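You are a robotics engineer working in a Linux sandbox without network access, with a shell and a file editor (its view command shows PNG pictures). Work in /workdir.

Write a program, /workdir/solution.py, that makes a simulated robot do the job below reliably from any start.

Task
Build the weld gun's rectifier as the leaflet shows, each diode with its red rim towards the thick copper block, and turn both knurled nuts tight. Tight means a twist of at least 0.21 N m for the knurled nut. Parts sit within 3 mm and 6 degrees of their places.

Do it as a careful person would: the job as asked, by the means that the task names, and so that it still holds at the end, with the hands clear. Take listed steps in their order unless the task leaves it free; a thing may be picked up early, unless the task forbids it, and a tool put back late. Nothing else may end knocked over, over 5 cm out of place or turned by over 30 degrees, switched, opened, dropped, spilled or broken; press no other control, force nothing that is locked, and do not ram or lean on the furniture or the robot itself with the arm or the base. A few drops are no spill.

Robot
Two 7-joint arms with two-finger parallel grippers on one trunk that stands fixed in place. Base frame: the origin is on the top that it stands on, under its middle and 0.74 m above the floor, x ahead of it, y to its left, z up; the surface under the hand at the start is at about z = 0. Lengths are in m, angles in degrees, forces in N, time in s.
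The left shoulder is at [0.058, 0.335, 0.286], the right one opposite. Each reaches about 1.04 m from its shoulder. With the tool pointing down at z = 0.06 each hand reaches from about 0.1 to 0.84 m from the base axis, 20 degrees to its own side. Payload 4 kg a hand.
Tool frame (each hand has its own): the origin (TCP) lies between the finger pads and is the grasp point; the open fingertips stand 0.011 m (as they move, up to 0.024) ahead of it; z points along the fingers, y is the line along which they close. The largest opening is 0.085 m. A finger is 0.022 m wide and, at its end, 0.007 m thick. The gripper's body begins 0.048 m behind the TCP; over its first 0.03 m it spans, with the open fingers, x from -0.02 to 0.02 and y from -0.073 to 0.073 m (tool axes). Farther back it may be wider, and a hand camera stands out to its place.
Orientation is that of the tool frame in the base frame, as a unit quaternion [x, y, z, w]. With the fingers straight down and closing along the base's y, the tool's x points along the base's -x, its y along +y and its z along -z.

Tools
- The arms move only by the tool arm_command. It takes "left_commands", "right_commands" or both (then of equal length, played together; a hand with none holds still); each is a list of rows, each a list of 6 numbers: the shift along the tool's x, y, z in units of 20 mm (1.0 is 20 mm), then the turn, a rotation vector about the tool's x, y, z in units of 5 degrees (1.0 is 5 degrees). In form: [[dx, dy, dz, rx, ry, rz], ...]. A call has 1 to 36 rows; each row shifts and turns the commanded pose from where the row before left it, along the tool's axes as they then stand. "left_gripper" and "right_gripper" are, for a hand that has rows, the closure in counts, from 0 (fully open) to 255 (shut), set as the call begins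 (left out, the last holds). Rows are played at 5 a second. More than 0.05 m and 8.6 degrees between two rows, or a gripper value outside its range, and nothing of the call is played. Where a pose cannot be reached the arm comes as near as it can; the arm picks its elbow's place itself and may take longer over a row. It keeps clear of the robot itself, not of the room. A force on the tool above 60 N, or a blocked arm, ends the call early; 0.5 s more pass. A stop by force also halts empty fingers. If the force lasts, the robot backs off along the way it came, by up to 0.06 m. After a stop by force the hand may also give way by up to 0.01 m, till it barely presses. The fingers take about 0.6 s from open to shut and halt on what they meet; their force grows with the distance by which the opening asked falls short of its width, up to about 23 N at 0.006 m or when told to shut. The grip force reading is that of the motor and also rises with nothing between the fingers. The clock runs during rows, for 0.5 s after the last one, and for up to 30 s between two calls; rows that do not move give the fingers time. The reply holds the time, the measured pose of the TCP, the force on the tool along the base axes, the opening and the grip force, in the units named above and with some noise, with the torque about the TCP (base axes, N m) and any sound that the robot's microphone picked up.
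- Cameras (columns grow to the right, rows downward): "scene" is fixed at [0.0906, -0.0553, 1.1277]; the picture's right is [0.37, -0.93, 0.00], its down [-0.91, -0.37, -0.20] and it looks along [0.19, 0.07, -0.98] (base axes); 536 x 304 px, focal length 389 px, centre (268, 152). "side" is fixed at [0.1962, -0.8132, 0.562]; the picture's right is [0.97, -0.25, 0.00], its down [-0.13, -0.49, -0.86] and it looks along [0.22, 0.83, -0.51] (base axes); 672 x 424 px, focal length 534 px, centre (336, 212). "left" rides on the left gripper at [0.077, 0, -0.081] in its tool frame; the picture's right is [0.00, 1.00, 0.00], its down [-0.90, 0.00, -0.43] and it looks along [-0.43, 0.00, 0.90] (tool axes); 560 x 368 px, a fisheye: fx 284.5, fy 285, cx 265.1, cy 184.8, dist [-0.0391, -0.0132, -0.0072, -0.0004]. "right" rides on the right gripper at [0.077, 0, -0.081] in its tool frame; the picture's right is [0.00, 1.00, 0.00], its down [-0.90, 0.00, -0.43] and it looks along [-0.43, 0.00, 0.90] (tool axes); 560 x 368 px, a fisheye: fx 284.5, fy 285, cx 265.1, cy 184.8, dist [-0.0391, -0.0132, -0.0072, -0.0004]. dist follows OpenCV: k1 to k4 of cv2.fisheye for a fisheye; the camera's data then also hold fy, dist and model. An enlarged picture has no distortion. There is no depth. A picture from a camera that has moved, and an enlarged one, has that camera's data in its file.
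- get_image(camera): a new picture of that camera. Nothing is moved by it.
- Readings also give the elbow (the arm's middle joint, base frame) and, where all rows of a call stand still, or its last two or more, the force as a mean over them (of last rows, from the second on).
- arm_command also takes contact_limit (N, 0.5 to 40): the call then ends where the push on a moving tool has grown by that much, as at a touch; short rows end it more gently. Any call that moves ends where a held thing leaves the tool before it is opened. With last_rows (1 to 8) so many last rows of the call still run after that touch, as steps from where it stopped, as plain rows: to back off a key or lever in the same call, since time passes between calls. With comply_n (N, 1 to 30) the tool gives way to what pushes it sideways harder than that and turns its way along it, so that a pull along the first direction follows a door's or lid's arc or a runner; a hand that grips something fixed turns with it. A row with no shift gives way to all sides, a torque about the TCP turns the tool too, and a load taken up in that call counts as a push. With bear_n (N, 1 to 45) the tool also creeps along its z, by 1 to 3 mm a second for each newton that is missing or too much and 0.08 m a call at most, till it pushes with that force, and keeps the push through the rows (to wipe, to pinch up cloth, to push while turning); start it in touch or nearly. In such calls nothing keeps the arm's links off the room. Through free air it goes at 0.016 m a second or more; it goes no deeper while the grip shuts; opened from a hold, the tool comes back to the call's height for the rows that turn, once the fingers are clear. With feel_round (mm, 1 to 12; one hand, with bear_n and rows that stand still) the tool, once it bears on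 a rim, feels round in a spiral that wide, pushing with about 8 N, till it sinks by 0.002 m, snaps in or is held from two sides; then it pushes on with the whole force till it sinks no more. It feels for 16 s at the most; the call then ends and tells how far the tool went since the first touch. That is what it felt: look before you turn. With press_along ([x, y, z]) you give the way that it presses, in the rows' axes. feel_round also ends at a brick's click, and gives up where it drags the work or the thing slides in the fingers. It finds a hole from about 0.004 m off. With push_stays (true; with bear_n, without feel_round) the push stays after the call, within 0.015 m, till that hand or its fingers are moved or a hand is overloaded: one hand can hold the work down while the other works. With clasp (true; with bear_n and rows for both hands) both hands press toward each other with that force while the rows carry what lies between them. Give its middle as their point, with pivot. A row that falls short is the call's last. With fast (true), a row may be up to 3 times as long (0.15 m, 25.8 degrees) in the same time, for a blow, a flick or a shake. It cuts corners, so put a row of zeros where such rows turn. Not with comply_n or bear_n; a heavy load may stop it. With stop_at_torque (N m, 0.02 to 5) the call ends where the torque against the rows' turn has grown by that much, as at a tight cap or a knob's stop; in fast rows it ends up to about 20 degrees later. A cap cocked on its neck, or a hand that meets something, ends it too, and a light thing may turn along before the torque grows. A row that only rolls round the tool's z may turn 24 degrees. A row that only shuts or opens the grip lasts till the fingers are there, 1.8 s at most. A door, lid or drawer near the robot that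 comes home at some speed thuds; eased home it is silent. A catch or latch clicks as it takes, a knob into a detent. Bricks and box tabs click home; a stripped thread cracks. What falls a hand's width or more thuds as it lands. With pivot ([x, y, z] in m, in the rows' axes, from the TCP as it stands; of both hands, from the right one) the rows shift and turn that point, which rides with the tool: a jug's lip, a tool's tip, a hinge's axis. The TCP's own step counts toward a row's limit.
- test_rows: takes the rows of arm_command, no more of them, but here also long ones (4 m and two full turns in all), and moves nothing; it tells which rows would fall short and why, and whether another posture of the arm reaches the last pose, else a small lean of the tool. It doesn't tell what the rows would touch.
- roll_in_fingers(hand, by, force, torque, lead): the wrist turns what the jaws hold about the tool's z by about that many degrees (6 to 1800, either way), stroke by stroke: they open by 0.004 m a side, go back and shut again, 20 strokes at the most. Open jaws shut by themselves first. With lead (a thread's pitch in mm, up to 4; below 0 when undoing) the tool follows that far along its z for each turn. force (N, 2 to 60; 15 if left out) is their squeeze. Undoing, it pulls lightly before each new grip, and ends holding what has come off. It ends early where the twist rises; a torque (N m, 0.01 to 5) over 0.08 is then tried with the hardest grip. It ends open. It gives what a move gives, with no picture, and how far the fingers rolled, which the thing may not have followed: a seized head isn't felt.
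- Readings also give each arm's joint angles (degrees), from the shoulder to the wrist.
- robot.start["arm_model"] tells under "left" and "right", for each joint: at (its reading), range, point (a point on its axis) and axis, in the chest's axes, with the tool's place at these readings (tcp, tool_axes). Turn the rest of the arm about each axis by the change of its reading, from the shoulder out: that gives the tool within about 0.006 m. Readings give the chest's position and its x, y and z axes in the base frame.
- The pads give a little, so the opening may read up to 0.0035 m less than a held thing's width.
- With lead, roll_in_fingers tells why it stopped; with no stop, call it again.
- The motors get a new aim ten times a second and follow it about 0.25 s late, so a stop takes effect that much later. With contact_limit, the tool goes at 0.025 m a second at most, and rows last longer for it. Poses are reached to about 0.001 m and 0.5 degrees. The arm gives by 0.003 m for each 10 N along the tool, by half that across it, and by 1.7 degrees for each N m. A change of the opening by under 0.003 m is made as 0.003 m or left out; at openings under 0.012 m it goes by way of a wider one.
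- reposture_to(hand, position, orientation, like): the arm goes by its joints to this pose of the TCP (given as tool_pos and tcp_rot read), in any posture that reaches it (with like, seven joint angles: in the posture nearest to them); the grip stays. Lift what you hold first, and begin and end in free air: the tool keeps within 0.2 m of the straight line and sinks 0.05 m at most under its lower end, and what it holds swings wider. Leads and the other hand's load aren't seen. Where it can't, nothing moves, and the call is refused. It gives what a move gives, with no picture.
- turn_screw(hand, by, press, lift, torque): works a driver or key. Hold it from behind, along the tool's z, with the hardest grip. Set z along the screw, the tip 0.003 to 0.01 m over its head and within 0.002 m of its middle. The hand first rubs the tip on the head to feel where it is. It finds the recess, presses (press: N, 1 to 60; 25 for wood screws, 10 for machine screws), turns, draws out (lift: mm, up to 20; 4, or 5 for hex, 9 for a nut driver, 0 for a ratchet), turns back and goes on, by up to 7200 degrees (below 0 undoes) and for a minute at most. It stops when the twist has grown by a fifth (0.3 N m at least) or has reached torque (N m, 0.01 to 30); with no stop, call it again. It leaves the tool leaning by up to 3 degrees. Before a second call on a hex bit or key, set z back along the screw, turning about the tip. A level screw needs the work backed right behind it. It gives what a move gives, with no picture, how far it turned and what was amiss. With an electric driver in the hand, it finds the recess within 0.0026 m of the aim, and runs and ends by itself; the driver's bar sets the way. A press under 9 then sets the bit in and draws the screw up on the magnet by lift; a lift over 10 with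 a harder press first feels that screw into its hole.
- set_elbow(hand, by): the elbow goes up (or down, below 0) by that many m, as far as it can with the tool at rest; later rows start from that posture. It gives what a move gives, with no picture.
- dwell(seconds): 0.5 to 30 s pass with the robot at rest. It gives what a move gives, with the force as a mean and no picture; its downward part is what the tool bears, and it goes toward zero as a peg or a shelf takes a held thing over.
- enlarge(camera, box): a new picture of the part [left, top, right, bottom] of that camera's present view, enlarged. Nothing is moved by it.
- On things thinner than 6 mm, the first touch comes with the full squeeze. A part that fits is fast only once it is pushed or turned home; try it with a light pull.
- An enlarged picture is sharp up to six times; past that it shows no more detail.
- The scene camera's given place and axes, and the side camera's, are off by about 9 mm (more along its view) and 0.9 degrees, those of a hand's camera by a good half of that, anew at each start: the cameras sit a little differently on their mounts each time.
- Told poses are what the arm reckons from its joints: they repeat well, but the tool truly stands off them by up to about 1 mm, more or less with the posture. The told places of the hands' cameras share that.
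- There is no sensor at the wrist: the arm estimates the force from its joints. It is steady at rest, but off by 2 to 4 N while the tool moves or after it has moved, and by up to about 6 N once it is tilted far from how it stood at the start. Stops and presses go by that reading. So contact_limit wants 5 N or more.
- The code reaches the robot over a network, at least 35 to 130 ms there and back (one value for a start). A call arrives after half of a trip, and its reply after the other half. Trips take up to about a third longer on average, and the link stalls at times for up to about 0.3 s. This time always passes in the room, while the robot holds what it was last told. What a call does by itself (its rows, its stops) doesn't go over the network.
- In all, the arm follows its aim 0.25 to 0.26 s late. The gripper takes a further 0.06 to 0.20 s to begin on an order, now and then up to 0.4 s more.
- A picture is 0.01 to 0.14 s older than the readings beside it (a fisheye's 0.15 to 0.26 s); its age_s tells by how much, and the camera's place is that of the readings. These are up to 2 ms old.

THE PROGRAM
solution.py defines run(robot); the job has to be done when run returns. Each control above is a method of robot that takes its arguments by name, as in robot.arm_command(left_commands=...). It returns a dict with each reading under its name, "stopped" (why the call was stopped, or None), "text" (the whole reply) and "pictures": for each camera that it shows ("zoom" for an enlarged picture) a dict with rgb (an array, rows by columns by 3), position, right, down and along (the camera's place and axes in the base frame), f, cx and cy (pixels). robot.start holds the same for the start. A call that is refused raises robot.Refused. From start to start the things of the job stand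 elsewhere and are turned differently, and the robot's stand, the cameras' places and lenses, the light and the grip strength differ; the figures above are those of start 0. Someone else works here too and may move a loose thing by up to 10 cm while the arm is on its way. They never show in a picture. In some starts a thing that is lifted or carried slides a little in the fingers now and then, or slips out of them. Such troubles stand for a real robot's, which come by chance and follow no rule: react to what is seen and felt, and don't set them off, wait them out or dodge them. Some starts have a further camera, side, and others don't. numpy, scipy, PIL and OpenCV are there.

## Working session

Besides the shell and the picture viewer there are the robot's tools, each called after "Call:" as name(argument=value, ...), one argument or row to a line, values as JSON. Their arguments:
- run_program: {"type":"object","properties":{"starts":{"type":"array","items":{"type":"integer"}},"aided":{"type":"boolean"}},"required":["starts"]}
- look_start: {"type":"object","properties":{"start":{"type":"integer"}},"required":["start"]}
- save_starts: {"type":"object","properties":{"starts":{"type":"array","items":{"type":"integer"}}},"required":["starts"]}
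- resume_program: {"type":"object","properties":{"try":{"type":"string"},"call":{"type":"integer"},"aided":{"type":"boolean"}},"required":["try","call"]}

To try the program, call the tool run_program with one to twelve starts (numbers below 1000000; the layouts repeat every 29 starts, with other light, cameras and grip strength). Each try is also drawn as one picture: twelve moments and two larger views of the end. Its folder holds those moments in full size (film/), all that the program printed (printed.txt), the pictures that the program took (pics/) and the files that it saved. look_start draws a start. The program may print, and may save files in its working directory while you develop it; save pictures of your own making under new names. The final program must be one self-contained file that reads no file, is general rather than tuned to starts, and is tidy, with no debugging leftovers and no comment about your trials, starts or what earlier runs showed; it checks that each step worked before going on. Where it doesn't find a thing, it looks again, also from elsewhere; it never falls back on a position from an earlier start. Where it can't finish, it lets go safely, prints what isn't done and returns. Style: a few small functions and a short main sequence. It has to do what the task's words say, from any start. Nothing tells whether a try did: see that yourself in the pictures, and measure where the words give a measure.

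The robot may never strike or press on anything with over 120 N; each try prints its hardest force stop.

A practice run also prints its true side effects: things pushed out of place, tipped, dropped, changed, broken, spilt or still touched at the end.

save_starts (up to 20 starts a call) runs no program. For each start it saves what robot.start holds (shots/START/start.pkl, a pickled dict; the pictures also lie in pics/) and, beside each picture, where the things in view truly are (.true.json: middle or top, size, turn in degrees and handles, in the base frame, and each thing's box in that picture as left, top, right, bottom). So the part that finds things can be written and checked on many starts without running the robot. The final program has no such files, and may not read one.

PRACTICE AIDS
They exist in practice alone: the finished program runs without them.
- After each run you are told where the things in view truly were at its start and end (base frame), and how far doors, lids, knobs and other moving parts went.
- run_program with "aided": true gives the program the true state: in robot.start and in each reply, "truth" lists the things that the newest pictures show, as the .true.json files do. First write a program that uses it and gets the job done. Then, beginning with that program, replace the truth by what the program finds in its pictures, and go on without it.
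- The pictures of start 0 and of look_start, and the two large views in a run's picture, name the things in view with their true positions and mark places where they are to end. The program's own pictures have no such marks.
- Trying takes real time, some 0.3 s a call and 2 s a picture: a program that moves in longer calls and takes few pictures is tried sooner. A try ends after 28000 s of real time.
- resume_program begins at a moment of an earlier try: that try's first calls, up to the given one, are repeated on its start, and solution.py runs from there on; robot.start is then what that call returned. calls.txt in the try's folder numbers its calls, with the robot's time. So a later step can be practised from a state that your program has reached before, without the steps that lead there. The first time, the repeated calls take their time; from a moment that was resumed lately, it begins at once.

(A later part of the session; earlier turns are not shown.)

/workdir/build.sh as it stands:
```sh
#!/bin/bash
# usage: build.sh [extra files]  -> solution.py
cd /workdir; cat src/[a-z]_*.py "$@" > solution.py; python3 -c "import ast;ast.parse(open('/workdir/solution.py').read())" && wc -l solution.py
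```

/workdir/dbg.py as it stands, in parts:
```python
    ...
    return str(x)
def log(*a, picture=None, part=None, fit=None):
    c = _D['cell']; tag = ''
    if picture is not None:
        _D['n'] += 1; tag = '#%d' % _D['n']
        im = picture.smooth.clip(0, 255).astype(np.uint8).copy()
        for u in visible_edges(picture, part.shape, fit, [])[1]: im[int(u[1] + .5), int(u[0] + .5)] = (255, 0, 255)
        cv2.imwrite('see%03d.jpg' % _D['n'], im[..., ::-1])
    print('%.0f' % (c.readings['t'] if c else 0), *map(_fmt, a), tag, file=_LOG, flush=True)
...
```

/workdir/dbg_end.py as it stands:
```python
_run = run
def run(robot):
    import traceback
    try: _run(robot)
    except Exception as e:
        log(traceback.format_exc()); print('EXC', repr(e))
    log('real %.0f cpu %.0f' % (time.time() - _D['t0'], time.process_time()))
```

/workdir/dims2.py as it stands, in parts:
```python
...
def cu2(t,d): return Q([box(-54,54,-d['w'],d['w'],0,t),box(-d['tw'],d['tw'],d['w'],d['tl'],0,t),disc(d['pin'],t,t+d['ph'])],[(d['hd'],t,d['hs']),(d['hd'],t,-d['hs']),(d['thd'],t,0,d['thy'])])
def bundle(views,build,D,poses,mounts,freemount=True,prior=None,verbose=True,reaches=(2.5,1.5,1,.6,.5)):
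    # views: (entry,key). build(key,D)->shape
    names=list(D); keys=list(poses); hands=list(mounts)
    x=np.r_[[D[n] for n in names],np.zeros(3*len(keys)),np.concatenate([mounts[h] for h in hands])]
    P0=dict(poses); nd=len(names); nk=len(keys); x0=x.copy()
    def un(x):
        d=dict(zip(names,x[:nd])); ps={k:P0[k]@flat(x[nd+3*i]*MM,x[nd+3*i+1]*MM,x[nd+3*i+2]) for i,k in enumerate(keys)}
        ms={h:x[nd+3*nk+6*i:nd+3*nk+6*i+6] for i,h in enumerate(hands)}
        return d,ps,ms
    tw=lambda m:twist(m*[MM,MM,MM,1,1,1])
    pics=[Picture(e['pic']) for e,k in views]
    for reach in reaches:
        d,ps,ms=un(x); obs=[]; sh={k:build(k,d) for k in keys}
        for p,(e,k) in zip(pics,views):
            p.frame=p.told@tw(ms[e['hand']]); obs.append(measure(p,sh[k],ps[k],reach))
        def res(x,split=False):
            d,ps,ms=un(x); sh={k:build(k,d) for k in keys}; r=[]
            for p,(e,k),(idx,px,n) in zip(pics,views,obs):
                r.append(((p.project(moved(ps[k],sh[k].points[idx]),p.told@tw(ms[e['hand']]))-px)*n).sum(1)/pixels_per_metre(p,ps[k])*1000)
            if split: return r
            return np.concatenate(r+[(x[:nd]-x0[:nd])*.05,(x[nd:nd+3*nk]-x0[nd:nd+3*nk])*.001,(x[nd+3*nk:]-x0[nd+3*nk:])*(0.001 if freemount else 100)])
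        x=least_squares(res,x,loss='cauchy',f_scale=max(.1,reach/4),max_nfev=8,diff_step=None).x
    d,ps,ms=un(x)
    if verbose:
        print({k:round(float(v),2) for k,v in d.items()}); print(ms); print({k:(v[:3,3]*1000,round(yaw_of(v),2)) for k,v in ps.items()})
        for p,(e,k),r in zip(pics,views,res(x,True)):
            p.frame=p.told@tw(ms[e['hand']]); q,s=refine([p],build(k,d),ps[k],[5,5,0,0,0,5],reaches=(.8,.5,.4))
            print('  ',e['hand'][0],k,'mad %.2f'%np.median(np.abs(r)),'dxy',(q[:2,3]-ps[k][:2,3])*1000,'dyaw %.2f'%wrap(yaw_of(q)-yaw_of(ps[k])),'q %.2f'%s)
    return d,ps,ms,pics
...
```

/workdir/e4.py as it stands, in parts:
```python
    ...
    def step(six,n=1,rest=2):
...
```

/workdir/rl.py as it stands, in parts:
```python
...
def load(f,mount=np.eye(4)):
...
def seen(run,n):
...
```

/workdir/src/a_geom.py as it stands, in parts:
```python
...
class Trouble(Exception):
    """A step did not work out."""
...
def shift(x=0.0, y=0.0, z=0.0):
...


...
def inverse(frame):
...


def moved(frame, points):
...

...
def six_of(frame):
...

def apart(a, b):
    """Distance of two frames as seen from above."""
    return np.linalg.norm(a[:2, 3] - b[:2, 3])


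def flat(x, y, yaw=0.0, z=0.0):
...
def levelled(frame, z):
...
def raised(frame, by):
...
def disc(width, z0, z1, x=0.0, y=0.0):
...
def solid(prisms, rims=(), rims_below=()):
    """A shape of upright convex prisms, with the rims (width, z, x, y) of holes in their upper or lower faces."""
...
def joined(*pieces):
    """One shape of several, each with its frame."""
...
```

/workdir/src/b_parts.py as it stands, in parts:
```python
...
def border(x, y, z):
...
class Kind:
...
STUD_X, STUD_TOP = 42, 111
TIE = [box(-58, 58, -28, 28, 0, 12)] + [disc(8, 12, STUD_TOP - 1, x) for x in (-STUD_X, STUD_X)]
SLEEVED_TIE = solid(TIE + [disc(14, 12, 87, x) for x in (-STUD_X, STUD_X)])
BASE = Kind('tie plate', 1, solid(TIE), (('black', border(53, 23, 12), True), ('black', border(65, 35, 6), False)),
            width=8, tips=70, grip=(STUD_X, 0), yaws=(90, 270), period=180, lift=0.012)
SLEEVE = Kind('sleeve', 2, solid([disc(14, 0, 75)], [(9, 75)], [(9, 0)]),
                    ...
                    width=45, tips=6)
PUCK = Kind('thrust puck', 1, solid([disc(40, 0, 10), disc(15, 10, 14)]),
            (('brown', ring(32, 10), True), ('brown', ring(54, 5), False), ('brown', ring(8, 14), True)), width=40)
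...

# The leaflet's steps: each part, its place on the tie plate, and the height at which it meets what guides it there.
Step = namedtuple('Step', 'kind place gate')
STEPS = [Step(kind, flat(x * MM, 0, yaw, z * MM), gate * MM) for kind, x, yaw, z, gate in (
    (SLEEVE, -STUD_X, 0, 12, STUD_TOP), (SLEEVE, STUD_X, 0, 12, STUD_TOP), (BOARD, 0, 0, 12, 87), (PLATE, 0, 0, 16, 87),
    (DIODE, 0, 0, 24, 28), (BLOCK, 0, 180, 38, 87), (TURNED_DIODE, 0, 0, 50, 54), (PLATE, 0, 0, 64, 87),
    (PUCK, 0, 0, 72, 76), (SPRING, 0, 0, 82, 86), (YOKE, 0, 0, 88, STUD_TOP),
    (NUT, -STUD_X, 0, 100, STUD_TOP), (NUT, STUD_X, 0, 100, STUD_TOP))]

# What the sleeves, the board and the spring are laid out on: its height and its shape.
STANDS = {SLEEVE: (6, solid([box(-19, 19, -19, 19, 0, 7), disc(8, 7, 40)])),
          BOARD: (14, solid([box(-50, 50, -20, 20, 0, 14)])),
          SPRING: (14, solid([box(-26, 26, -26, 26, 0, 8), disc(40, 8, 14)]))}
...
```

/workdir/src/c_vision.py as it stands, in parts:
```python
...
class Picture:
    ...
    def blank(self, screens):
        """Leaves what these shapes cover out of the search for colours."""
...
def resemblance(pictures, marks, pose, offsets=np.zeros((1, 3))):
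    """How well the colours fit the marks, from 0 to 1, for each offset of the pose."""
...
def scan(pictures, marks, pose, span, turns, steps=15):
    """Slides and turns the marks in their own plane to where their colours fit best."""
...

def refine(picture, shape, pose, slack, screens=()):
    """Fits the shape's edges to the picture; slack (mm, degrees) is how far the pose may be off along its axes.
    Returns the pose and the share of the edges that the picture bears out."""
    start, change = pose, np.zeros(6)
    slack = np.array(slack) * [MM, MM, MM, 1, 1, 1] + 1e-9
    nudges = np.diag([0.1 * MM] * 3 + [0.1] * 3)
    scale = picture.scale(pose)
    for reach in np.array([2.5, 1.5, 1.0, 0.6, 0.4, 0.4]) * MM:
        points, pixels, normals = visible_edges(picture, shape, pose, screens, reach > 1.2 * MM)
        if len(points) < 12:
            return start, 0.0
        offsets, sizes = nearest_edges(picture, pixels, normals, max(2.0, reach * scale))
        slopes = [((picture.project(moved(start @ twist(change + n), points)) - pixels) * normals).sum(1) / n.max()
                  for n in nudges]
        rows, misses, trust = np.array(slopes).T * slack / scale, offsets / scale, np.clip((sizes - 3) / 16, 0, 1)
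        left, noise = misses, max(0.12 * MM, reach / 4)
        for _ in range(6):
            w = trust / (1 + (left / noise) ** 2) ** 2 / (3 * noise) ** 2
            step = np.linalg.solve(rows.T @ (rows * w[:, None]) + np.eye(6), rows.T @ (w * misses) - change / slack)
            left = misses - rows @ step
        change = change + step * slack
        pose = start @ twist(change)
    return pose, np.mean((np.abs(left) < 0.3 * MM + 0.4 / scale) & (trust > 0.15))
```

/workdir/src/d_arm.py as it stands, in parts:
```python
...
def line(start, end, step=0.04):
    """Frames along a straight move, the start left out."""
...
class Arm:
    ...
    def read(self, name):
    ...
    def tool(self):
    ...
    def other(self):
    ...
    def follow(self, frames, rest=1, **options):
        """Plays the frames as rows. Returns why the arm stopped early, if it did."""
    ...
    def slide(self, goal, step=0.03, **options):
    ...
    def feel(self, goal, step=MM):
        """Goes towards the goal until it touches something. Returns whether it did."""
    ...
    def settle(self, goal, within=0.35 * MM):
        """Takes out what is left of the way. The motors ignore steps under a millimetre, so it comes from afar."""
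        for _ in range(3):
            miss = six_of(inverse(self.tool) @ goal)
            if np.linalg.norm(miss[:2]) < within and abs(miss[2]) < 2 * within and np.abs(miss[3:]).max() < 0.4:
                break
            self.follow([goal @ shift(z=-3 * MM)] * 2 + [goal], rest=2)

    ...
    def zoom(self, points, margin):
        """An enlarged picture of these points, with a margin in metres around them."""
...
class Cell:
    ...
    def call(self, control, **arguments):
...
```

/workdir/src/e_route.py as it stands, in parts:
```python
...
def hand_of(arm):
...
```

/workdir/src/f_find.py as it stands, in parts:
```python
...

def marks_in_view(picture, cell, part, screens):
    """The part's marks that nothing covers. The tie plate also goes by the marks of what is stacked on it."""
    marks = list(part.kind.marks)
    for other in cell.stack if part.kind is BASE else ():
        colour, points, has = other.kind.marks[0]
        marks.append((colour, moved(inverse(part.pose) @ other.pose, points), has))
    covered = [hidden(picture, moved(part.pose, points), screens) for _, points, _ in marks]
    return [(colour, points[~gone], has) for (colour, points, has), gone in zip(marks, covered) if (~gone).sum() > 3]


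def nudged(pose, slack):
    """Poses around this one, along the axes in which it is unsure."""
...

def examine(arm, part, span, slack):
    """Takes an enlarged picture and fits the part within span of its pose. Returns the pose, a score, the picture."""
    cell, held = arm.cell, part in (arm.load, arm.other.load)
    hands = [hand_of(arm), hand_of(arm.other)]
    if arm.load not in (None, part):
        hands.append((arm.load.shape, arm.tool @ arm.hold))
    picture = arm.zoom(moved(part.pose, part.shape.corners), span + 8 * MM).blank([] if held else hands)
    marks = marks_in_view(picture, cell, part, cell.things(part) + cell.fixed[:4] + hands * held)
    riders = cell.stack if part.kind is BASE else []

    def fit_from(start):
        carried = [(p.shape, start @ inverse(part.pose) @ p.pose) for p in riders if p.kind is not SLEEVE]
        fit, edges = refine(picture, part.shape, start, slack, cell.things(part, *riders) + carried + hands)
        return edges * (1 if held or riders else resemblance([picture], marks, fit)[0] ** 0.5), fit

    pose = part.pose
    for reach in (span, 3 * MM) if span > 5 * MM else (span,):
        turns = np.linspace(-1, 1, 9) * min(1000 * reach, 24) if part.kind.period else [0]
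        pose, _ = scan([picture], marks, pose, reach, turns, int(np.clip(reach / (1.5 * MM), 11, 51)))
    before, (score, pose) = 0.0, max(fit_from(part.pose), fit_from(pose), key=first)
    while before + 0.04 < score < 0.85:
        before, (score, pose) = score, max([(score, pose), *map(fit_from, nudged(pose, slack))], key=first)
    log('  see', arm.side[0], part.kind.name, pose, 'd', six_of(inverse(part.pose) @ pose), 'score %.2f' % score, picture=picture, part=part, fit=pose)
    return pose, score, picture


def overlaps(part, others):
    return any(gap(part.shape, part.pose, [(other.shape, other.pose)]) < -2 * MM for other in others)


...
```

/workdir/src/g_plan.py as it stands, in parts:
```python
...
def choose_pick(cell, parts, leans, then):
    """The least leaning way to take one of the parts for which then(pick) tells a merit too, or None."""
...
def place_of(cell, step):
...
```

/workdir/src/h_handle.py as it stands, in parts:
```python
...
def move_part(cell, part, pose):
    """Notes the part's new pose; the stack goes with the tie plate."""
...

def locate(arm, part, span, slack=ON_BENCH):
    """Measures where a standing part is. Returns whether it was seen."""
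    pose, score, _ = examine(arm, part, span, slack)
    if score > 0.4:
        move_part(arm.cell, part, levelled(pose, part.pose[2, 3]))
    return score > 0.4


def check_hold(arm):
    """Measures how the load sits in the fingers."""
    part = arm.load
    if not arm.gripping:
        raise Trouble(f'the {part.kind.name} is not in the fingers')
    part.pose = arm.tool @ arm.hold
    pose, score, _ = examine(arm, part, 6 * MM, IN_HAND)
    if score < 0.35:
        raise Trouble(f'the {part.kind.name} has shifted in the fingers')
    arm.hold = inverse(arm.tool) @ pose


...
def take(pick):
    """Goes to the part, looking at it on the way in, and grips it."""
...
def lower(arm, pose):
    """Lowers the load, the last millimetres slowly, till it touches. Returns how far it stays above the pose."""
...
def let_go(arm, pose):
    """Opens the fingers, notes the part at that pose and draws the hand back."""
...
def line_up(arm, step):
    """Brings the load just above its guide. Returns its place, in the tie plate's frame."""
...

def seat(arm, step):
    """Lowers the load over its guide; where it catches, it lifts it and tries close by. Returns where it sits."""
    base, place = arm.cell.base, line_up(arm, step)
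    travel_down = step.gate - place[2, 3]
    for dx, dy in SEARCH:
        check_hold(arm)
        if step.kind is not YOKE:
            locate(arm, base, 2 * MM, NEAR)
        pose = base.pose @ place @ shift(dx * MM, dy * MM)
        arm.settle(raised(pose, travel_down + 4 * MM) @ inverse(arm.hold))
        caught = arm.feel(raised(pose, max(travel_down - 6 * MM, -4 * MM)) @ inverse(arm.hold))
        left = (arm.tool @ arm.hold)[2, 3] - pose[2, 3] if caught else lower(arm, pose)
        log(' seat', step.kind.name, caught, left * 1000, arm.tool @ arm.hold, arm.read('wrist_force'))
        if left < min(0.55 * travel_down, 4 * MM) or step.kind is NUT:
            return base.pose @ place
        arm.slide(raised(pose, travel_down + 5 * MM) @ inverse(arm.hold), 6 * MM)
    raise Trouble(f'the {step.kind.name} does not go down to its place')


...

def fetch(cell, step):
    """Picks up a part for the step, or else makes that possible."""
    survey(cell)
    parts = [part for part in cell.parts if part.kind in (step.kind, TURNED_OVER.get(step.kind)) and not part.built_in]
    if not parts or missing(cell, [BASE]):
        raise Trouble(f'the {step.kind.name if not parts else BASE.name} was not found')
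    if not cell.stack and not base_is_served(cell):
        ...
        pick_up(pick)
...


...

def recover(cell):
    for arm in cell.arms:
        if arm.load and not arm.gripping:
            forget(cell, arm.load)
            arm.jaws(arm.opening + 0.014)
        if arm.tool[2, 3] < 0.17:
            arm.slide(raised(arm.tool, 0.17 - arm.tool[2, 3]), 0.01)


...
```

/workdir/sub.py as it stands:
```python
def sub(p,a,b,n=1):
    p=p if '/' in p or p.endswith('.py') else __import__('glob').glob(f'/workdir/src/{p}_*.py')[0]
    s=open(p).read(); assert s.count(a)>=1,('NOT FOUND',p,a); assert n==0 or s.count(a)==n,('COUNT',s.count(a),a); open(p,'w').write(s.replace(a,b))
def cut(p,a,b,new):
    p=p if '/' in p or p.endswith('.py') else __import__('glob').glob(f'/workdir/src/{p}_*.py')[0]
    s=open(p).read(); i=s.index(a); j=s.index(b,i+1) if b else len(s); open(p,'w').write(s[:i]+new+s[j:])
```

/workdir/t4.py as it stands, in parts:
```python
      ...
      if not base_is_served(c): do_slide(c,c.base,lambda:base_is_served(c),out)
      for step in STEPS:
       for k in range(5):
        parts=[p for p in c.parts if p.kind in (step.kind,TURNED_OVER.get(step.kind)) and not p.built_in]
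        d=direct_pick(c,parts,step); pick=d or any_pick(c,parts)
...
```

```bash
cd /workdir; python3 - <<'E'
from sub import *
sub('b',"solid([disc(40, 0, 10), disc(15, 10, 14)])","solid([disc(40, 0, 9.5), disc(13.5, 9.5, 14)])")
cut('b',"TIE = [box","BASE = Kind","")
sub('b',"""BASE = Kind('tie plate', 1, solid(TIE), (('black', border(53, 23, 12), True), ('black', border(65, 35, 6), False)),
""","""STUDS = [disc(width, 12, top, x) for x in (-STUD_X, STUD_X) for width, top in ((8, STUD_TOP - 1), (6, STUD_TOP))]
BASE = Kind('tie plate', 1, solid([box(-58, 58, -28, 28, 0, 12), *STUDS]),
            (('black', border(53, 23, 12), True), ('black', border(65, 35, 6), False)),
""")
sub('b',"STUDS = [disc(width, 12, top, x) for x in (-STUD_X, STUD_X) for width, top in ((8, STUD_TOP - 1), (6, STUD_TOP))]",
 "STUDS = [disc(*size, x) for x in (-STUD_X, STUD_X) for size in ((8, 12, STUD_TOP - 1), (6, STUD_TOP - 1, STUD_TOP))]")
cut('b',"# The leaflet's steps","# What the sleeves","""# The leaflet's steps: each part, its place on the tie plate, and the height at which it meets what guides it there.
# A nut's place is where its thread begins.
Step = namedtuple('Step', 'kind place gate')
STEPS = [Step(kind, flat(x * MM, 0, yaw, z * MM), gate * MM) for kind, x, yaw, z, gate in (
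    (SLEEVE, -STUD_X, 0, 12.5, STUD_TOP), (SLEEVE, STUD_X, 0, 12.5, STUD_TOP), (BOARD, 0, 0, 12.5, 87.5),
    (PLATE, 0, 0, 16.5, 87.5), (DIODE, 0, 0, 24.5, 28.5), (BLOCK, 0, 180, 38.5, 87.5), (TURNED_DIODE, 0, 0, 50.5, 54.5),
    (PLATE, 0, 0, 64.5, 87.5), (PUCK, 0, 0, 72.5, 76.5), (SPRING, 0, 0, 82, 86), (YOKE, 0, 0, 88, STUD_TOP),
    (NUT, -STUD_X, 0, 106.3, STUD_TOP), (NUT, STUD_X, 0, 106.3, STUD_TOP))]
NUT_SEAT, PITCH, TIGHT = 100 * MM, 1.25, 0.33

""")
sub('a',"def apart(a, b):",'''def tilt_of(frame):
    return np.degrees(np.arccos(min(frame[2, 2], 1.0)))


def apart(a, b):''')
sub('c',"def refine(picture, shape, pose, slack, screens=()):","def refine(picture, shape, pose, slack, screens=(), reaches=(2.5, 1.5, 1.0, 0.6, 0.4, 0.4)):")
sub('c',"np.array([2.5, 1.5, 1.0, 0.6, 0.4, 0.4]) * MM","np.array(reaches) * MM")
sub('c',"reaches=(2.5","searches=(2.5"); sub('c',"np.array(reaches)","np.array(searches)")
sub('d',"self.follow([goal @ shift(z=-3 * MM)] * 2 + [goal], rest=2)","above = goal @ shift(z=-3 * MM)\n            self.follow(line(self.tool, above, 0.01) + [above, goal], rest=2)")
cut('f','def examine(','def overlaps(','''def screens_for(arm, *parts):
    """What may hide these parts from the hand's camera: the other parts, and the hands with their loads."""
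    loads = [(a.load.shape, a.tool @ a.hold) for a in arm.cell.arms if a.load not in (None, *parts)]
    return arm.cell.things(*parts), [hand_of(arm), hand_of(arm.other), *loads]


def examine(arm, part, span, slack):
    """Takes an enlarged picture and fits the part within span of its pose. Returns the pose, a score, the picture."""
    cell, held = arm.cell, part in (arm.load, arm.other.load)
    whole = [part, *cell.stack] if part.kind is BASE else [part]
    shape = joined(*[(piece.shape, inverse(part.pose) @ piece.pose) for piece in whole])
    things, hands = screens_for(arm, *whole)
    picture = arm.zoom(moved(part.pose, shape.corners), span + 8 * MM).blank([] if held else hands)
    marks = marks_in_view(picture, part, whole[1:], cell.things(part) + cell.fixed[:4] + hands * held)
    credit = 1.0 if held or whole[1:] else 0.6 if part in cell.parts else 0.0

    def fit_from(start):
        fit, edges = refine(picture, shape, start, slack, things + hands)
        return edges * max(credit, resemblance([picture], marks, fit)[0]) ** 0.5, fit

    pose = part.pose
    for reach in (span, 3 * MM) if span > 5 * MM else (span,):
        turns = np.linspace(-1, 1, 9) * min(1000 * reach, 24) if part.kind.period else [0]
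        pose, _ = scan([picture], marks, pose, reach, turns, int(np.clip(reach / (1.5 * MM), 11, 51)))
    before, (score, pose) = 0.0, max(fit_from(part.pose), fit_from(pose), key=first)
    while before + 0.04 < score < 0.8:
        before, (score, pose) = score, max([(score, pose), *map(fit_from, nudged(pose, slack))], key=first)
    log('  see', arm.side[0], part.kind.name, pose, 'd', six_of(inverse(part.pose) @ pose), 'score %.2f' % score, picture=picture, shape=shape, fit=pose)
    return pose, score, picture


''')
sub('f',"def marks_in_view(picture, cell, part, screens):","def marks_in_view(picture, part, riders, screens):")
sub('f',"The tie plate also goes by the marks of what is stacked on it.","It also goes by the marks of what is stacked on it.")
sub('f',"for other in cell.stack if part.kind is BASE else ():","for other in riders:")
sub('dbg.py',"part=None, fit=None","shape=None, fit=None"); sub('dbg.py',"part.shape, fit","shape, fit")
cut('h','def locate(','def check_hold(','''def locate(arm, part, span, slack=ON_BENCH):
    """Measures where a standing part is. Returns whether it was seen."""
    pose, score, picture = examine(arm, part, span, slack)
    if score < 0.4:
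        return False
    move_part(arm.cell, part, levelled(pose, part.pose[2, 3]))
    if part.kind is BASE and arm.cell.stack:
        pose, edges = refine(picture, part.shape, pose, (0.6, 0.6, 0, 0, 0, 0.4), sum(screens_for(arm, part), []),
                             searches=(1.0, 0.6, 0.4))
        log('   bare', six_of(inverse(part.pose) @ pose), edges)
        part.pose = levelled(pose, 0)
    return True


''')
cut('h','def seat(arm, step):','def fetch(','''def hangs_level(arm):
    check_hold(arm)
    return tilt_of(arm.tool @ arm.hold) < 3.5


def seat(arm, step):
    """Lowers the load over its guide; where it catches, it lifts it and tries close by. Returns where it sits."""
    base, place = arm.cell.base, line_up(arm, step)
    depth = step.gate - place[2, 3]
    for dx, dy in SEARCH:
        check_hold(arm)
        locate(arm, base, 2 * MM, NEAR)
        pose = base.pose @ place @ shift(dx * MM, dy * MM)
        arm.settle(raised(pose, depth + 4 * MM) @ inverse(arm.hold))
        if not arm.feel(raised(pose, depth - 6 * MM) @ inverse(arm.hold)) and hangs_level(arm):
            lower(arm, pose)
        level = hangs_level(arm)
        left = (arm.tool @ arm.hold)[2, 3] - pose[2, 3]
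        log(' seat', step.kind.name, level, left * 1000, arm.tool @ arm.hold, arm.read('wrist_force'))
        if level and left < min(0.45 * depth, 4 * MM):
            return base.pose @ place
        arm.slide(raised(arm.tool, depth + 6 * MM - left), 6 * MM)
    raise Trouble(f'the {step.kind.name} does not go down to its place')


def sits(arm, part, place):
    """Looks whether the part lies level at its place."""
    pose, score, _ = examine(arm, part, 3 * MM, (2, 2, 1, 1.5, 1.5, 2))
    part.pose = levelled(pose, place[2, 3])
    return score > 0.4 and np.linalg.norm((pose - place)[:3, 3]) < 3 * MM and tilt_of(pose) < 4


def turn_nut(arm):
    """Turns the nut between the fingers until it is tight, and leaves it."""
    nut, stopped = arm.load, None
    for _ in range(8):
        stopped = stopped or arm.cell.call('roll_in_fingers', hand=arm.side, by=1800, torque=TIGHT, lead=PITCH)
        log('ROLL', stopped, arm.cell.readings.get('fingers rolled'), arm.tool, arm.read('joint angles'))
        if stopped:
            break
    if 'torque' not in str(stopped):
        raise Trouble(f'the {nut.kind.name} does not get tight: {stopped}')


def fit(arm, step):
    """Builds the load in and looks whether it sits."""
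    pose = seat(arm, step)
    if step.kind is NUT:
        turn_nut(arm)
        pose = levelled(pose, NUT_SEAT)
    part = let_go(arm, pose)
    arm.slide(raised(arm.tool, max(0.0, 0.15 - arm.tool[2, 3])))
    if not sits(arm, part, pose):
        log('NOT IN PLACE', part.kind.name)
    part.built_in = True


def retighten(cell, nut):
    pick = choose_pick(cell, [nut], (0,), lambda _: AMPLE_ROOM)
    take(pick)
    turn_nut(pick.arm)
    let_go(pick.arm, nut.pose)


''')
sub('h',"""    for step in STEPS:
        for _ in range(10):""","""    for step in STEPS:
        lost = 0
        for _ in range(10):""")
sub('h',"""                recover(cell)
        else:
            raise Trouble('gave up')
""","""                recover(cell)
                if 'not found' in str(trouble):
                    raise
        else:
            raise Trouble('gave up')
    retighten(cell, [part for part in cell.stack if part.kind is NUT and apart(part.pose, place_of(cell, STEPS[-2])) < .01][0])
""")
E
./build.sh dbg.py dbg_end.py; cat t4.py | head -30; timeout 500 python3 t4.py 0 7 | tail -30
```

```text
1460 solution.py
exec(open('/workdir/off.py').read())
import time,sys
def desc(pick):
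    lean=round(np.degrees(np.arcsin(pick.grasp[:2,2]@pick.grasp[:2,0]/np.linalg.norm(pick.grasp[:2,0]))))
    return pick.arm.side[0]+(str(lean) if lean else '')+('!%d'%(pick.merit*1000) if pick.merit<.005 else '')
def do_slide(c,p,suits,out):
    pick,tools=plan_slide(c,p,suits); new=raised(tools[-1],-.003)@inverse(pick.pose@pick.grasp)@p.pose
    out.append('[slide %s %s g%s y%s d%.2f t%d]'%(p.kind.name.split()[-1],desc(pick),pick.part.kind.grip[0],pick.part.kind.yaws[0],apart(new,p.pose),wrap(yaw_of(new)-yaw_of(p.pose)))); p.pose=new
for s in map(int,sys.argv[1:]) if len(sys.argv)>1 else range(29):
    c=make_cell(s); t0=time.time(); out=[]
    try:
      if not base_is_served(c): do_slide(c,c.base,lambda:base_is_served(c),out)
      for step in STEPS:
       for k in range(5):
        parts=[p for p in c.parts if p.kind in (step.kind,TURNED_OVER.get(step.kind)) and not p.built_in]
        d=direct_pick(c,parts,step); pick=d or any_pick(c,parts)
        if not pick:
            do_slide(c,parts[0],lambda:any_pick(c,parts[:1]),out); continue
        p=pick.part
        if d: out.append(desc(pick)); break
        for n,spot in enumerate(free_spots(c,p)):
            room,spot=best_place(pick.arm,p,pick.grasp,spot)
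            if room>AMPLE_ROOM/2:
                with imagine(p,pose=spot): ok=direct_pick(c,[p],step)
                if ok: p.pose=spot; out.append('*%s(%.2f,%.2f)'%(desc(pick),*spot[:2,3])); break
        else: raise Trouble('no spot '+p.kind.name)
       p.kind=step.kind; p.shape=p.kind.shape; p.pose=place_of(c,step); p.built_in=True
    except Trouble as e: out.append('TROUBLE '+str(e))
    print(s,' '.join(out),'%.0fs'%(time.time()-t0),flush=True)
0 r r r l r r r l l r r l l 3s
7 r r l l r r r r r20 l10 *r55(0.40,0.00) l r *r30(0.40,0.00) l 3s
```

Call:
run_program(
  starts=[100,101,102,103,104,105,106,107,108,109],
)

```text
start 100: the program ran to its end; ended at 167 s after 111 calls; force stops 0; side effects: rs sleeve0 is still touched; picture: runs/016_start100/film.png
truly, at the start (base frame, m): tie plate middle [0.113, -0.188, 0.056], turned 45.0 degrees; insulating sleeve middle [0.235, 0.119, 0.043], turned -90.0 degrees; insulating sleeve middle [0.235, 0.071, 0.043], turned -90.0 degrees; insulating board middle [0.43, 0.15, 0.016], turned -90.0 degrees; thin copper plate middle [0.272, -0.013, 0.006], turned 94.0 degrees; welding diode middle [0.337, 0.361, 0.007], turned 90.0 degrees; thick copper block middle [0.254, -0.176, 0.008], turned -12.0 degrees; welding diode middle [0.447, 0.036, 0.007], turned -58.0 degrees; thin copper plate middle [0.467, 0.289, 0.006], turned -46.0 degrees; thrust puck middle [0.217, -0.336, 0.007], turned -21.0 degrees; disc spring middle [0.43, -0.185, 0.017], turned -90.0 degrees; steel yoke middle [0.393, -0.302, 0.006], turned -111.0 degrees; knurled nut middle [0.241, -0.409, 0.009], turned 30.0 degrees; knurled nut middle [0.504, -0.371, 0.009], turned -28.0 degrees; leaflet middle [0.64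, -0.018, 0.133], turned -98.0 degrees
truly, at the end (base frame, m): tie plate middle [0.113, -0.188, 0.056], turned 45.0 degrees; insulating sleeve middle [0.234, 0.119, 0.139], turned -90.0 degrees; insulating sleeve middle [0.235, 0.071, 0.043], turned -90.0 degrees; insulating board middle [0.43, 0.15, 0.016], turned -90.0 degrees; thin copper plate middle [0.272, -0.013, 0.006], turned 94.0 degrees; welding diode middle [0.337, 0.361, 0.007], turned 90.0 degrees; thick copper block middle [0.254, -0.176, 0.008], turned -12.0 degrees; welding diode middle [0.447, 0.036, 0.007], turned -58.0 degrees; thin copper plate middle [0.467, 0.289, 0.006], turned -46.0 degrees; thrust puck middle [0.217, -0.336, 0.007], turned -21.0 degrees; disc spring middle [0.43, -0.185, 0.017], turned -90.0 degrees; steel yoke middle [0.393, -0.302, 0.006], turned -111.0 degrees; knurled nut middle [0.241, -0.409, 0.009], turned 30.0 degrees; knurled nut middle [0.504, -0.371, 0.009], turned -28.0 degrees; leaflet middle [0.64, -0.018, 0.133], turned -98.0 degrees
EXC Trouble('gave up')

start 101: the program ran to its end; ended at 423 s after 249 calls; force stops 0; side effects: none; picture: runs/016_start101/film.png
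truly, at the start (base frame, m): tie plate middle [0.548, 0.076, 0.056], turned 95.0 degrees; insulating sleeve middle [0.769, 0.115, 0.043], turned -180.0 degrees; insulating sleeve middle [0.721, 0.115, 0.043], turned -180.0 degrees; insulating board middle [0.797, -0.078, 0.016], turned -180.0 degrees; thin copper plate middle [0.762, 0.212, 0.006], turned 166.0 degrees; welding diode middle [0.647, 0.027, 0.007], turned -100.0 degrees; thick copper block middle [0.237, 0.257, 0.008], turned 135.0 degrees; welding diode middle [0.303, -0.112, 0.007], turned 103.0 degrees; thin copper plate middle [0.978, 0.042, 0.006], turned -61.0 degrees; thrust puck middle [0.697, -0.079, 0.007], turned 93.0 degrees; disc spring middle [0.465, -0.08, 0.017], turned 180.0 degrees; steel yoke middle [0.56, -0.063, 0.006], turned -65.0 degrees; knurled nut middle [0.209, 0.151, 0.009], turned -90.0 degrees; knurled nut middle [0.525, 0.2, 0.009], turned -92.0 degrees; leaflet middle [0.628, -0.282, 0.133], turned -167.0 degrees
truly, at the end (base frame, m): tie plate middle [0.549, 0.076, 0.056], turned 95.0 degrees; insulating sleeve middle [0.545, 0.118, 0.05], turned 174.0 degrees; insulating sleeve middle [0.553, 0.035, 0.05], turned 174.0 degrees; insulating board middle [0.4, 0.015, 0.002], turned -180.0 degrees; thin copper plate middle [0.762, 0.212, 0.006], turned 166.0 degrees; welding diode middle [0.647, 0.027, 0.007], turned -100.0 degrees; thick copper block middle [0.237, 0.257, 0.008], turned 135.0 degrees; welding diode middle [0.303, -0.112, 0.007], turned 103.0 degrees; thin copper plate middle [0.978, 0.042, 0.006], turned -61.0 degrees; thrust puck middle [0.697, -0.079, 0.007], turned 93.0 degrees; disc spring middle [0.465, -0.08, 0.017], turned 180.0 degrees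; steel yoke middle [0.56, -0.063, 0.006], turned -65.0 degrees; knurled nut middle [0.209, 0.151, 0.009], turned -90.0 degrees; knurled nut middle [0.525, 0.2, 0.009], turned -92.0 degrees; leaflet middle [0.628, -0.282, 0.133], turned -167.0 degrees
EXC Trouble('gave up')

start 102: the program ran to its end; ended at 273 s after 186 calls; force stops 0; side effects: none; picture: runs/016_start102/film.png
truly, at the start (base frame, m): tie plate middle [0.319, -0.053, 0.056], turned -14.0 degrees; insulating sleeve middle [0.235, 0.169, 0.043], turned -90.0 degrees; insulating sleeve middle [0.235, 0.121, 0.043], turned -90.0 degrees; insulating board middle [0.43, 0.2, 0.016], turned -90.0 degrees; thin copper plate middle [0.32, 0.063, 0.006], turned 4.0 degrees; welding diode middle [0.199, -0.022, 0.007], turned 106.0 degrees; thick copper block middle [0.345, -0.442, 0.008], turned 85.0 degrees; welding diode middle [0.493, -0.273, 0.007], turned 37.0 degrees; thin copper plate middle [0.285, 0.364, 0.006], turned -151.0 degrees; thrust puck middle [0.105, -0.008, 0.007], turned -93.0 degrees; disc spring middle [0.43, -0.135, 0.017], turned -90.0 degrees; steel yoke middle [0.041, -0.123, 0.006], turned -151.0 degrees; knurled nut middle [0.259, -0.14, 0.009], turned -11.0 degrees; knurled nut middle [0.364, -0.149, 0.009], turned -109.0 degrees; leaflet middle [0.631, 0.037, 0.133], turned -95.0 degrees
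truly, at the end (base frame, m): tie plate middle [0.319, -0.053, 0.056], turned -14.0 degrees; insulating sleeve middle [0.278, -0.042, 0.05], turned -118.0 degrees; insulating sleeve middle [0.36, -0.063, 0.05], turned -118.0 degrees; insulating board middle [0.275, -0.001, 0.014], turned -165.0 degrees; thin copper plate middle [0.32, 0.063, 0.006], turned 4.0 degrees; welding diode middle [0.199, -0.022, 0.007], turned 106.0 degrees; thick copper block middle [0.345, -0.442, 0.008], turned 85.0 degrees; welding diode middle [0.493, -0.273, 0.007], turned 37.0 degrees; thin copper plate middle [0.285, 0.364, 0.006], turned -151.0 degrees; thrust puck middle [0.105, -0.008, 0.007], turned -93.0 degrees; disc spring middle [0.43, -0.135, 0.017], turned -90.0 degrees; steel yoke middle [0.041, -0.123, 0.006], turned -151.0 degrees; knurled nut middle [0.259, -0.14, 0.009], turned -11.0 degrees; knurled nut middle [0.364, -0.149, 0.009], turned -109.0 degrees
EXC Trouble('gave up')

start 103: the program ran to its end; ended at 386 s after 251 calls; force stops 0; side effects: none; picture: runs/016_start103/film.png
truly, at the start (base frame, m): tie plate middle [0.056, 0.152, 0.056], turned -159.0 degrees; insulating sleeve middle [0.235, 0.219, 0.043], turned -90.0 degrees; insulating sleeve middle [0.235, 0.171, 0.043], turned -90.0 degrees; insulating board middle [0.43, 0.25, 0.016], turned -90.0 degrees; thin copper plate middle [0.283, -0.089, 0.006], turned 132.0 degrees; welding diode middle [0.203, 0.37, 0.007], turned -102.0 degrees; thick copper block middle [0.321, -0.226, 0.008], turned -175.0 degrees; welding diode middle [0.437, 0.111, 0.007], turned -94.0 degrees; thin copper plate middle [0.381, 0.374, 0.006], turned 113.0 degrees; thrust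 puck middle [0.447, -0.272, 0.007], turned 127.0 degrees; disc spring middle [0.43, -0.085, 0.017], turned -90.0 degrees; steel yoke middle [0.334, 0.079, 0.006], turned -40.0 degrees; knurled nut middle [0.422, -0.144, 0.009], turned -121.0 degrees; knurled nut middle [0.111, -0.175, 0.009], turned -173.0 degrees; leaflet middle [0.629, -0.053, 0.133], turned -81.0 degrees
truly, at the end (base frame, m): tie plate middle [0.057, 0.151, 0.056], turned -158.0 degrees; insulating sleeve middle [0.017, 0.136, 0.05], turned -70.0 degrees; insulating sleeve middle [0.096, 0.167, 0.05], turned -81.0 degrees; insulating board middle [0.056, 0.152, 0.015], turned -159.0 degrees; thin copper plate middle [0.052, 0.162, 0.023], turned 22.0 degrees; welding diode middle [0.203, 0.37, 0.007], turned -102.0 degrees; thick copper block middle [0.321, -0.226, 0.008], turned -175.0 degrees; welding diode middle [0.437, 0.111, 0.007], turned -94.0 degrees; thin copper plate middle [0.381, 0.374, 0.006], turned 113.0 degrees; thrust puck middle [0.447, -0.272, 0.007], turned 127.0 degrees; disc spring middle [0.43, -0.085, 0.017], turned -90.0 degrees; steel yoke middle [0.334, 0.079, 0.006], turned -40.0 degrees; knurled nut middle [0.422, -0.144, 0.009], turned -121.0 degrees; knurled nut middle [0.111, -0.175, 0.009], turned -173.0 degrees
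EXC Trouble('gave up')

start 104: the program ran to its end; ended at 1944 s after 1162 calls; force stops 0; side effects: rs nut0 is still touched; picture: runs/016_start104/film.png
truly, at the start (base frame, m): tie plate middle [0.279, -0.086, 0.056], turned -90.0 degrees; insulating sleeve middle [0.235, 0.119, 0.043], turned -90.0 degrees; insulating sleeve middle [0.235, 0.071, 0.043], turned -90.0 degrees; insulating board middle [0.429, 0.149, 0.016], turned -90.0 degrees; thin copper plate middle [0.14, 0.134, 0.006], turned -85.0 degrees; welding diode middle [0.359, -0.027, 0.007], turned 69.0 degrees; thick copper block middle [0.294, -0.225, 0.008], turned 82.0 degrees; welding diode middle [0.454, 0.004, 0.007], turned -121.0 degrees; thin copper plate middle [0.3, 0.102, 0.006], turned 89.0 degrees; thrust puck middle [0.189, -0.069, 0.007], turned -30.0 degrees; disc spring middle [0.43, -0.185, 0.017], turned -90.0 degrees; steel yoke middle [0.251, -0.422, 0.006], turned -79.0 degrees; knurled nut middle [0.069, -0.073, 0.009], turned 116.0 degrees; knurled nut middle [0.351, -0.366, 0.009], turned -136.0 degrees; leaflet middle [0.625, -0.006, 0.133], turned -86.0 degrees
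truly, at the end (base frame, m): tie plate middle [0.279, -0.088, 0.056], turned -90.0 degrees; insulating sleeve middle [0.279, -0.13, 0.05], turned -113.0 degrees; insulating sleeve middle [0.279, -0.046, 0.05], turned -110.0 degrees; insulating board middle [0.28, -0.087, 0.015], turned -90.0 degrees; thin copper plate middle [0.267, -0.087, 0.023], turned 90.0 degrees; welding diode middle [0.279, -0.087, 0.032], turned 83.0 degrees; thick copper block middle [0.291, -0.088, 0.047], turned 90.0 degrees; welding diode middle [0.279, -0.088, 0.058], turned -134.0 degrees; thin copper plate middle [0.267, -0.088, 0.071], turned 91.0 degrees; thrust puck middle [0.28, -0.088, 0.08], turned -59.0 degrees; disc spring middle [0.279, -0.088, 0.085], turned -90.0 degrees; steel yoke middle [0.279, -0.088, 0.094], turned -90.0 degrees; knurled nut middle [0.279, -0.087, 0.153], turned 136.0 degrees; knurled nut middle [0.276, -0.1, 0.108], turned -144.0 degrees; leaflet middle [0.625, -0.006, 0.133], turned -86.0 degrees
EXC Trouble('gave up')

start 105: the program ran to its end; ended at 473 s after 324 calls; force stops 0; side effects: none; picture: runs/016_start105/film.png
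truly, at the start (base frame, m): tie plate middle [0.359, 0.111, 0.056], turned -73.0 degrees; insulating sleeve middle [0.235, 0.219, 0.043], turned -90.0 degrees; insulating sleeve middle [0.235, 0.171, 0.043], turned -90.0 degrees; insulating board middle [0.43, 0.25, 0.016], turned -90.0 degrees; thin copper plate middle [0.097, 0.104, 0.006], turned -180.0 degrees; welding diode middle [0.154, 0.247, 0.007], turned -38.0 degrees; thick copper block middle [0.215, -0.324, 0.008], turned 62.0 degrees; welding diode middle [0.178, 0.003, 0.007], turned 60.0 degrees; thin copper plate middle [0.219, 0.459, 0.006], turned -68.0 degrees; thrust puck middle [0.27, 0.1, 0.007], turned 106.0 degrees; disc spring middle [0.43, -0.085, 0.017], turned -90.0 degrees; steel yoke middle [0.166, -0.132, 0.006], turned -147.0 degrees; knurled nut middle [0.064, -0.153, 0.009], turned 42.0 degrees; knurled nut middle [0.435, 0.008, 0.009], turned 136.0 degrees; leaflet middle [0.615, 0.073, 0.133], turned -86.0 degrees
truly, at the end (base frame, m): tie plate middle [0.359, 0.111, 0.056], turned -73.0 degrees; insulating sleeve middle [0.371, 0.071, 0.05], turned -121.0 degrees; insulating sleeve middle [0.346, 0.151, 0.05], turned -102.0 degrees; insulating board middle [0.359, 0.111, 0.015], turned -72.0 degrees; thin copper plate middle [0.347, 0.107, 0.023], turned 107.0 degrees; welding diode middle [0.154, 0.247, 0.007], turned -38.0 degrees; thick copper block middle [0.371, 0.115, 0.047], turned 107.0 degrees; welding diode middle [0.359, 0.111, 0.032], turned 81.0 degrees; thin copper plate middle [0.219, 0.459, 0.006], turned -68.0 degrees; thrust puck middle [0.27, 0.1, 0.007], turned 106.0 degrees; disc spring middle [0.43, -0.085, 0.017], turned -90.0 degrees; steel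 yoke middle [0.166, -0.132, 0.006], turned -147.0 degrees; knurled nut middle [0.064, -0.153, 0.009], turned 42.0 degrees; knurled nut middle [0.435, 0.008, 0.009], turned 136.0 degrees
EXC Trouble('gave up')

start 106: the program ran to its end; ended at 1055 s after 734 calls; force stops 1, the hardest at 60 N; side effects: none; picture: runs/016_start106/film.png
truly, at the start (base frame, m): tie plate middle [0.317, -0.013, 0.056], turned 165.0 degrees; insulating sleeve middle [0.235, 0.169, 0.043], turned -90.0 degrees; insulating sleeve middle [0.235, 0.121, 0.043], turned -90.0 degrees; insulating board middle [0.43, 0.2, 0.016], turned -90.0 degrees; thin copper plate middle [0.332, 0.188, 0.006], turned -172.0 degrees; welding diode middle [0.245, 0.313, 0.007], turned -131.0 degrees; thick copper block middle [0.315, -0.167, 0.008], turned -27.0 degrees; welding diode middle [0.106, -0.015, 0.007], turned 114.0 degrees; thin copper plate middle [0.414, 0.375, 0.006], turned -157.0 degrees; thrust puck middle [0.058, -0.233, 0.007], turned -11.0 degrees; disc spring middle [0.43, -0.135, 0.017], turned -90.0 degrees; steel yoke middle [0.306, -0.368, 0.006], turned 153.0 degrees; knurled nut middle [0.462, -0.246, 0.009], turned 76.0 degrees; knurled nut middle [0.171, 0.053, 0.009], turned 65.0 degrees; leaflet middle [0.607, 0.056, 0.133], turned -86.0 degrees
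truly, at the end (base frame, m): tie plate middle [0.318, -0.015, 0.056], turned 166.0 degrees; insulating sleeve middle [0.278, -0.005, 0.05], turned -83.0 degrees; insulating sleeve middle [0.359, -0.025, 0.05], turned -127.0 degrees; insulating board middle [0.318, -0.015, 0.015], turned 166.0 degrees; thin copper plate middle [0.316, -0.027, 0.023], turned 167.0 degrees; welding diode middle [0.318, -0.016, 0.032], turned 146.0 degrees; thick copper block middle [0.322, -0.004, 0.047], turned 166.0 degrees; welding diode middle [0.31, 0.006, 0.059], turned 146.0 degrees; thin copper plate middle [0.24, 0.079, 0.012], turned -161.0 degrees; thrust puck middle [0.058, -0.233, 0.007], turned -11.0 degrees; disc spring middle [0.43, -0.135, 0.017], turned -90.0 degrees; steel yoke middle [0.306, -0.368, 0.006], turned 153.0 degrees; knurled nut middle [0.462, -0.246, 0.009], turned 76.0 degrees; knurled nut middle [0.171, 0.053, 0.009], turned 65.0 degrees
EXC Trouble('gave up')

start 107: the program ran to its end; ended at 2031 s after 1169 calls; force stops 0; side effects: rs nut1 is still touched; picture: runs/016_start107/film.png
truly, at the start (base frame, m): tie plate middle [0.365, 0.126, 0.056], turned -54.0 degrees; insulating sleeve middle [0.235, 0.319, 0.043], turned -90.0 degrees; insulating sleeve middle [0.235, 0.271, 0.043], turned -90.0 degrees; insulating board middle [0.43, 0.35, 0.016], turned -90.0 degrees; thin copper plate middle [0.083, 0.117, 0.006], turned 159.0 degrees; welding diode middle [0.183, 0.252, 0.007], turned 167.0 degrees; thick copper block middle [0.38, -0.283, 0.008], turned 171.0 degrees; welding diode middle [0.254, 0.221, 0.007], turned 1.0 degrees; thin copper plate middle [0.232, 0.392, 0.006], turned 174.0 degrees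; thrust puck middle [0.308, -0.042, 0.007], turned 32.0 degrees; disc spring middle [0.43, 0.015, 0.017], turned -90.0 degrees; steel yoke middle [0.455, -0.142, 0.006], turned 119.0 degrees; knurled nut middle [0.357, -0.196, 0.009], turned 80.0 degrees; knurled nut middle [0.263, 0.151, 0.009], turned -92.0 degrees; leaflet middle [0.579, 0.195, 0.133], turned -89.0 degrees
truly, at the end (base frame, m): tie plate middle [0.365, 0.125, 0.056], turned -54.0 degrees; insulating sleeve middle [0.39, 0.091, 0.05], turned -112.0 degrees; insulating sleeve middle [0.341, 0.159, 0.05], turned -94.0 degrees; insulating board middle [0.365, 0.126, 0.015], turned 126.0 degrees; thin copper plate middle [0.357, 0.118, 0.023], turned 126.0 degrees; welding diode middle [0.367, 0.125, 0.058], turned 107.0 degrees; thick copper block middle [0.376, 0.132, 0.047], turned 126.0 degrees; welding diode middle [0.367, 0.126, 0.032], turned 5.0 degrees; thin copper plate middle [0.356, 0.118, 0.071], turned 126.0 degrees; thrust puck middle [0.367, 0.125, 0.08], turned 58.0 degrees; disc spring middle [0.367, 0.125, 0.085], turned -87.0 degrees; steel yoke middle [0.366, 0.125, 0.094], turned 126.0 degrees; knurled nut middle [0.365, 0.129, 0.108], turned -126.0 degrees; knurled nut middle [0.365, 0.127, 0.155], turned -84.0 degrees; leaflet middle [0.579, 0.195, 0.133], turned -89.0 degrees
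EXC Trouble('gave up')

start 108: the program ran to its end; ended at 362 s after 230 calls; force stops 0; side effects: none; picture: runs/016_start108/film.png
truly, at the start (base frame, m): tie plate middle [0.115, 0.09, 0.056], turned 101.0 degrees; insulating sleeve middle [0.235, 0.219, 0.043], turned -90.0 degrees; insulating sleeve middle [0.235, 0.171, 0.043], turned -90.0 degrees; insulating board middle [0.43, 0.25, 0.016], turned -90.0 degrees; thin copper plate middle [0.337, 0.235, 0.006], turned -71.0 degrees; welding diode middle [0.257, 0.098, 0.007], turned -78.0 degrees; thick copper block middle [0.317, -0.015, 0.008], turned -76.0 degrees; welding diode middle [0.249, -0.152, 0.007], turned -54.0 degrees; thin copper plate middle [0.295, 0.376, 0.006], turned 166.0 degrees; thrust puck middle [0.287, -0.294, 0.007], turned -62.0 degrees; disc spring middle [0.43, -0.085, 0.017], turned -90.0 degrees; steel yoke middle [0.435, -0.252, 0.006], turned 2.0 degrees; knurled nut middle [0.146, -0.242, 0.009], turned -141.0 degrees; knurled nut middle [0.462, -0.189, 0.009], turned 109.0 degrees; leaflet middle [0.62, 0.074, 0.133], turned -79.0 degrees
truly, at the end (base frame, m): tie plate middle [0.115, 0.09, 0.056], turned 100.0 degrees; insulating sleeve middle [0.122, 0.049, 0.05], turned -72.0 degrees; insulating sleeve middle [0.107, 0.132, 0.05], turned -75.0 degrees; insulating board middle [0.161, 0.225, 0.002], turned 72.0 degrees; thin copper plate middle [0.337, 0.235, 0.006], turned -71.0 degrees; welding diode middle [0.257, 0.098, 0.007], turned -78.0 degrees; thick copper block middle [0.317, -0.015, 0.008], turned -76.0 degrees; welding diode middle [0.249, -0.152, 0.007], turned -54.0 degrees; thin copper plate middle [0.295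, 0.376, 0.006], turned 166.0 degrees; thrust puck middle [0.287, -0.294, 0.007], turned -62.0 degrees; disc spring middle [0.43, -0.085, 0.017], turned -90.0 degrees; steel yoke middle [0.435, -0.252, 0.006], turned 2.0 degrees; knurled nut middle [0.146, -0.242, 0.009], turned -141.0 degrees; knurled nut middle [0.462, -0.189, 0.009], turned 109.0 degrees
EXC Trouble('gave up')

start 109: the program ran to its end; ended at 586 s after 369 calls; force stops 0; side effects: rs diode1 is still touched; pressed on rectifier bench with the arm or base; picture: runs/016_start109/film.png
truly, at the start (base frame, m): tie plate middle [0.538, -0.225, 0.056], turned -60.0 degrees; insulating sleeve middle [0.431, -0.115, 0.043], turned 0.0 degrees; insulating sleeve middle [0.479, -0.115, 0.043], turned 0.0 degrees; insulating board middle [0.4, 0.08, 0.016], turned 0.0 degrees; thin copper plate middle [0.152, 0.053, 0.006], turned 37.0 degrees; welding diode middle [0.285, -0.027, 0.007], turned 75.0 degrees; thick copper block middle [0.657, -0.014, 0.008], turned 5.0 degrees; welding diode middle [0.917, 0.053, 0.007], turned -105.0 degrees; thin copper plate middle [0.407, -0.213, 0.006], turned 110.0 degrees; thrust puck middle [0.752, -0.229, 0.007], turned 115.0 degrees; disc spring middle [0.733, 0.08, 0.017], turned 3.0 degrees; steel yoke middle [0.849, -0.291, 0.006], turned -95.0 degrees; knurled nut middle [0.847, 0.035, 0.009], turned 72.0 degrees; knurled nut middle [0.676, -0.182, 0.009], turned 10.0 degrees; leaflet middle [0.543, 0.25, 0.133], turned 8.0 degrees
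truly, at the end (base frame, m): tie plate middle [0.537, -0.226, 0.056], turned -60.0 degrees; insulating sleeve middle [0.559, -0.262, 0.05], turned -15.0 degrees; insulating sleeve middle [0.517, -0.189, 0.05], turned 0.0 degrees; insulating board middle [0.538, -0.226, 0.015], turned -61.0 degrees; thin copper plate middle [0.528, -0.23, 0.023], turned 120.0 degrees; welding diode middle [0.539, -0.225, 0.032], turned -36.0 degrees; thick copper block middle [0.549, -0.219, 0.047], turned 120.0 degrees; welding diode middle [0.338, -0.103, 0.306], turned -55.0 degrees; thin copper plate middle [0.407, -0.214, 0.006], turned 110.0 degrees; thrust puck middle [0.752, -0.229, 0.007], turned 115.0 degrees; disc spring middle [0.733, 0.08, 0.017], turned 3.0 degrees; steel yoke middle [0.849, -0.291, 0.006], turned -95.0 degrees; knurled nut middle [0.847, 0.035, 0.009], turned 72.0 degrees; knurled nut middle [0.676, -0.182, 0.009], turned 10.0 degrees
EXC Trouble('gave up')
```

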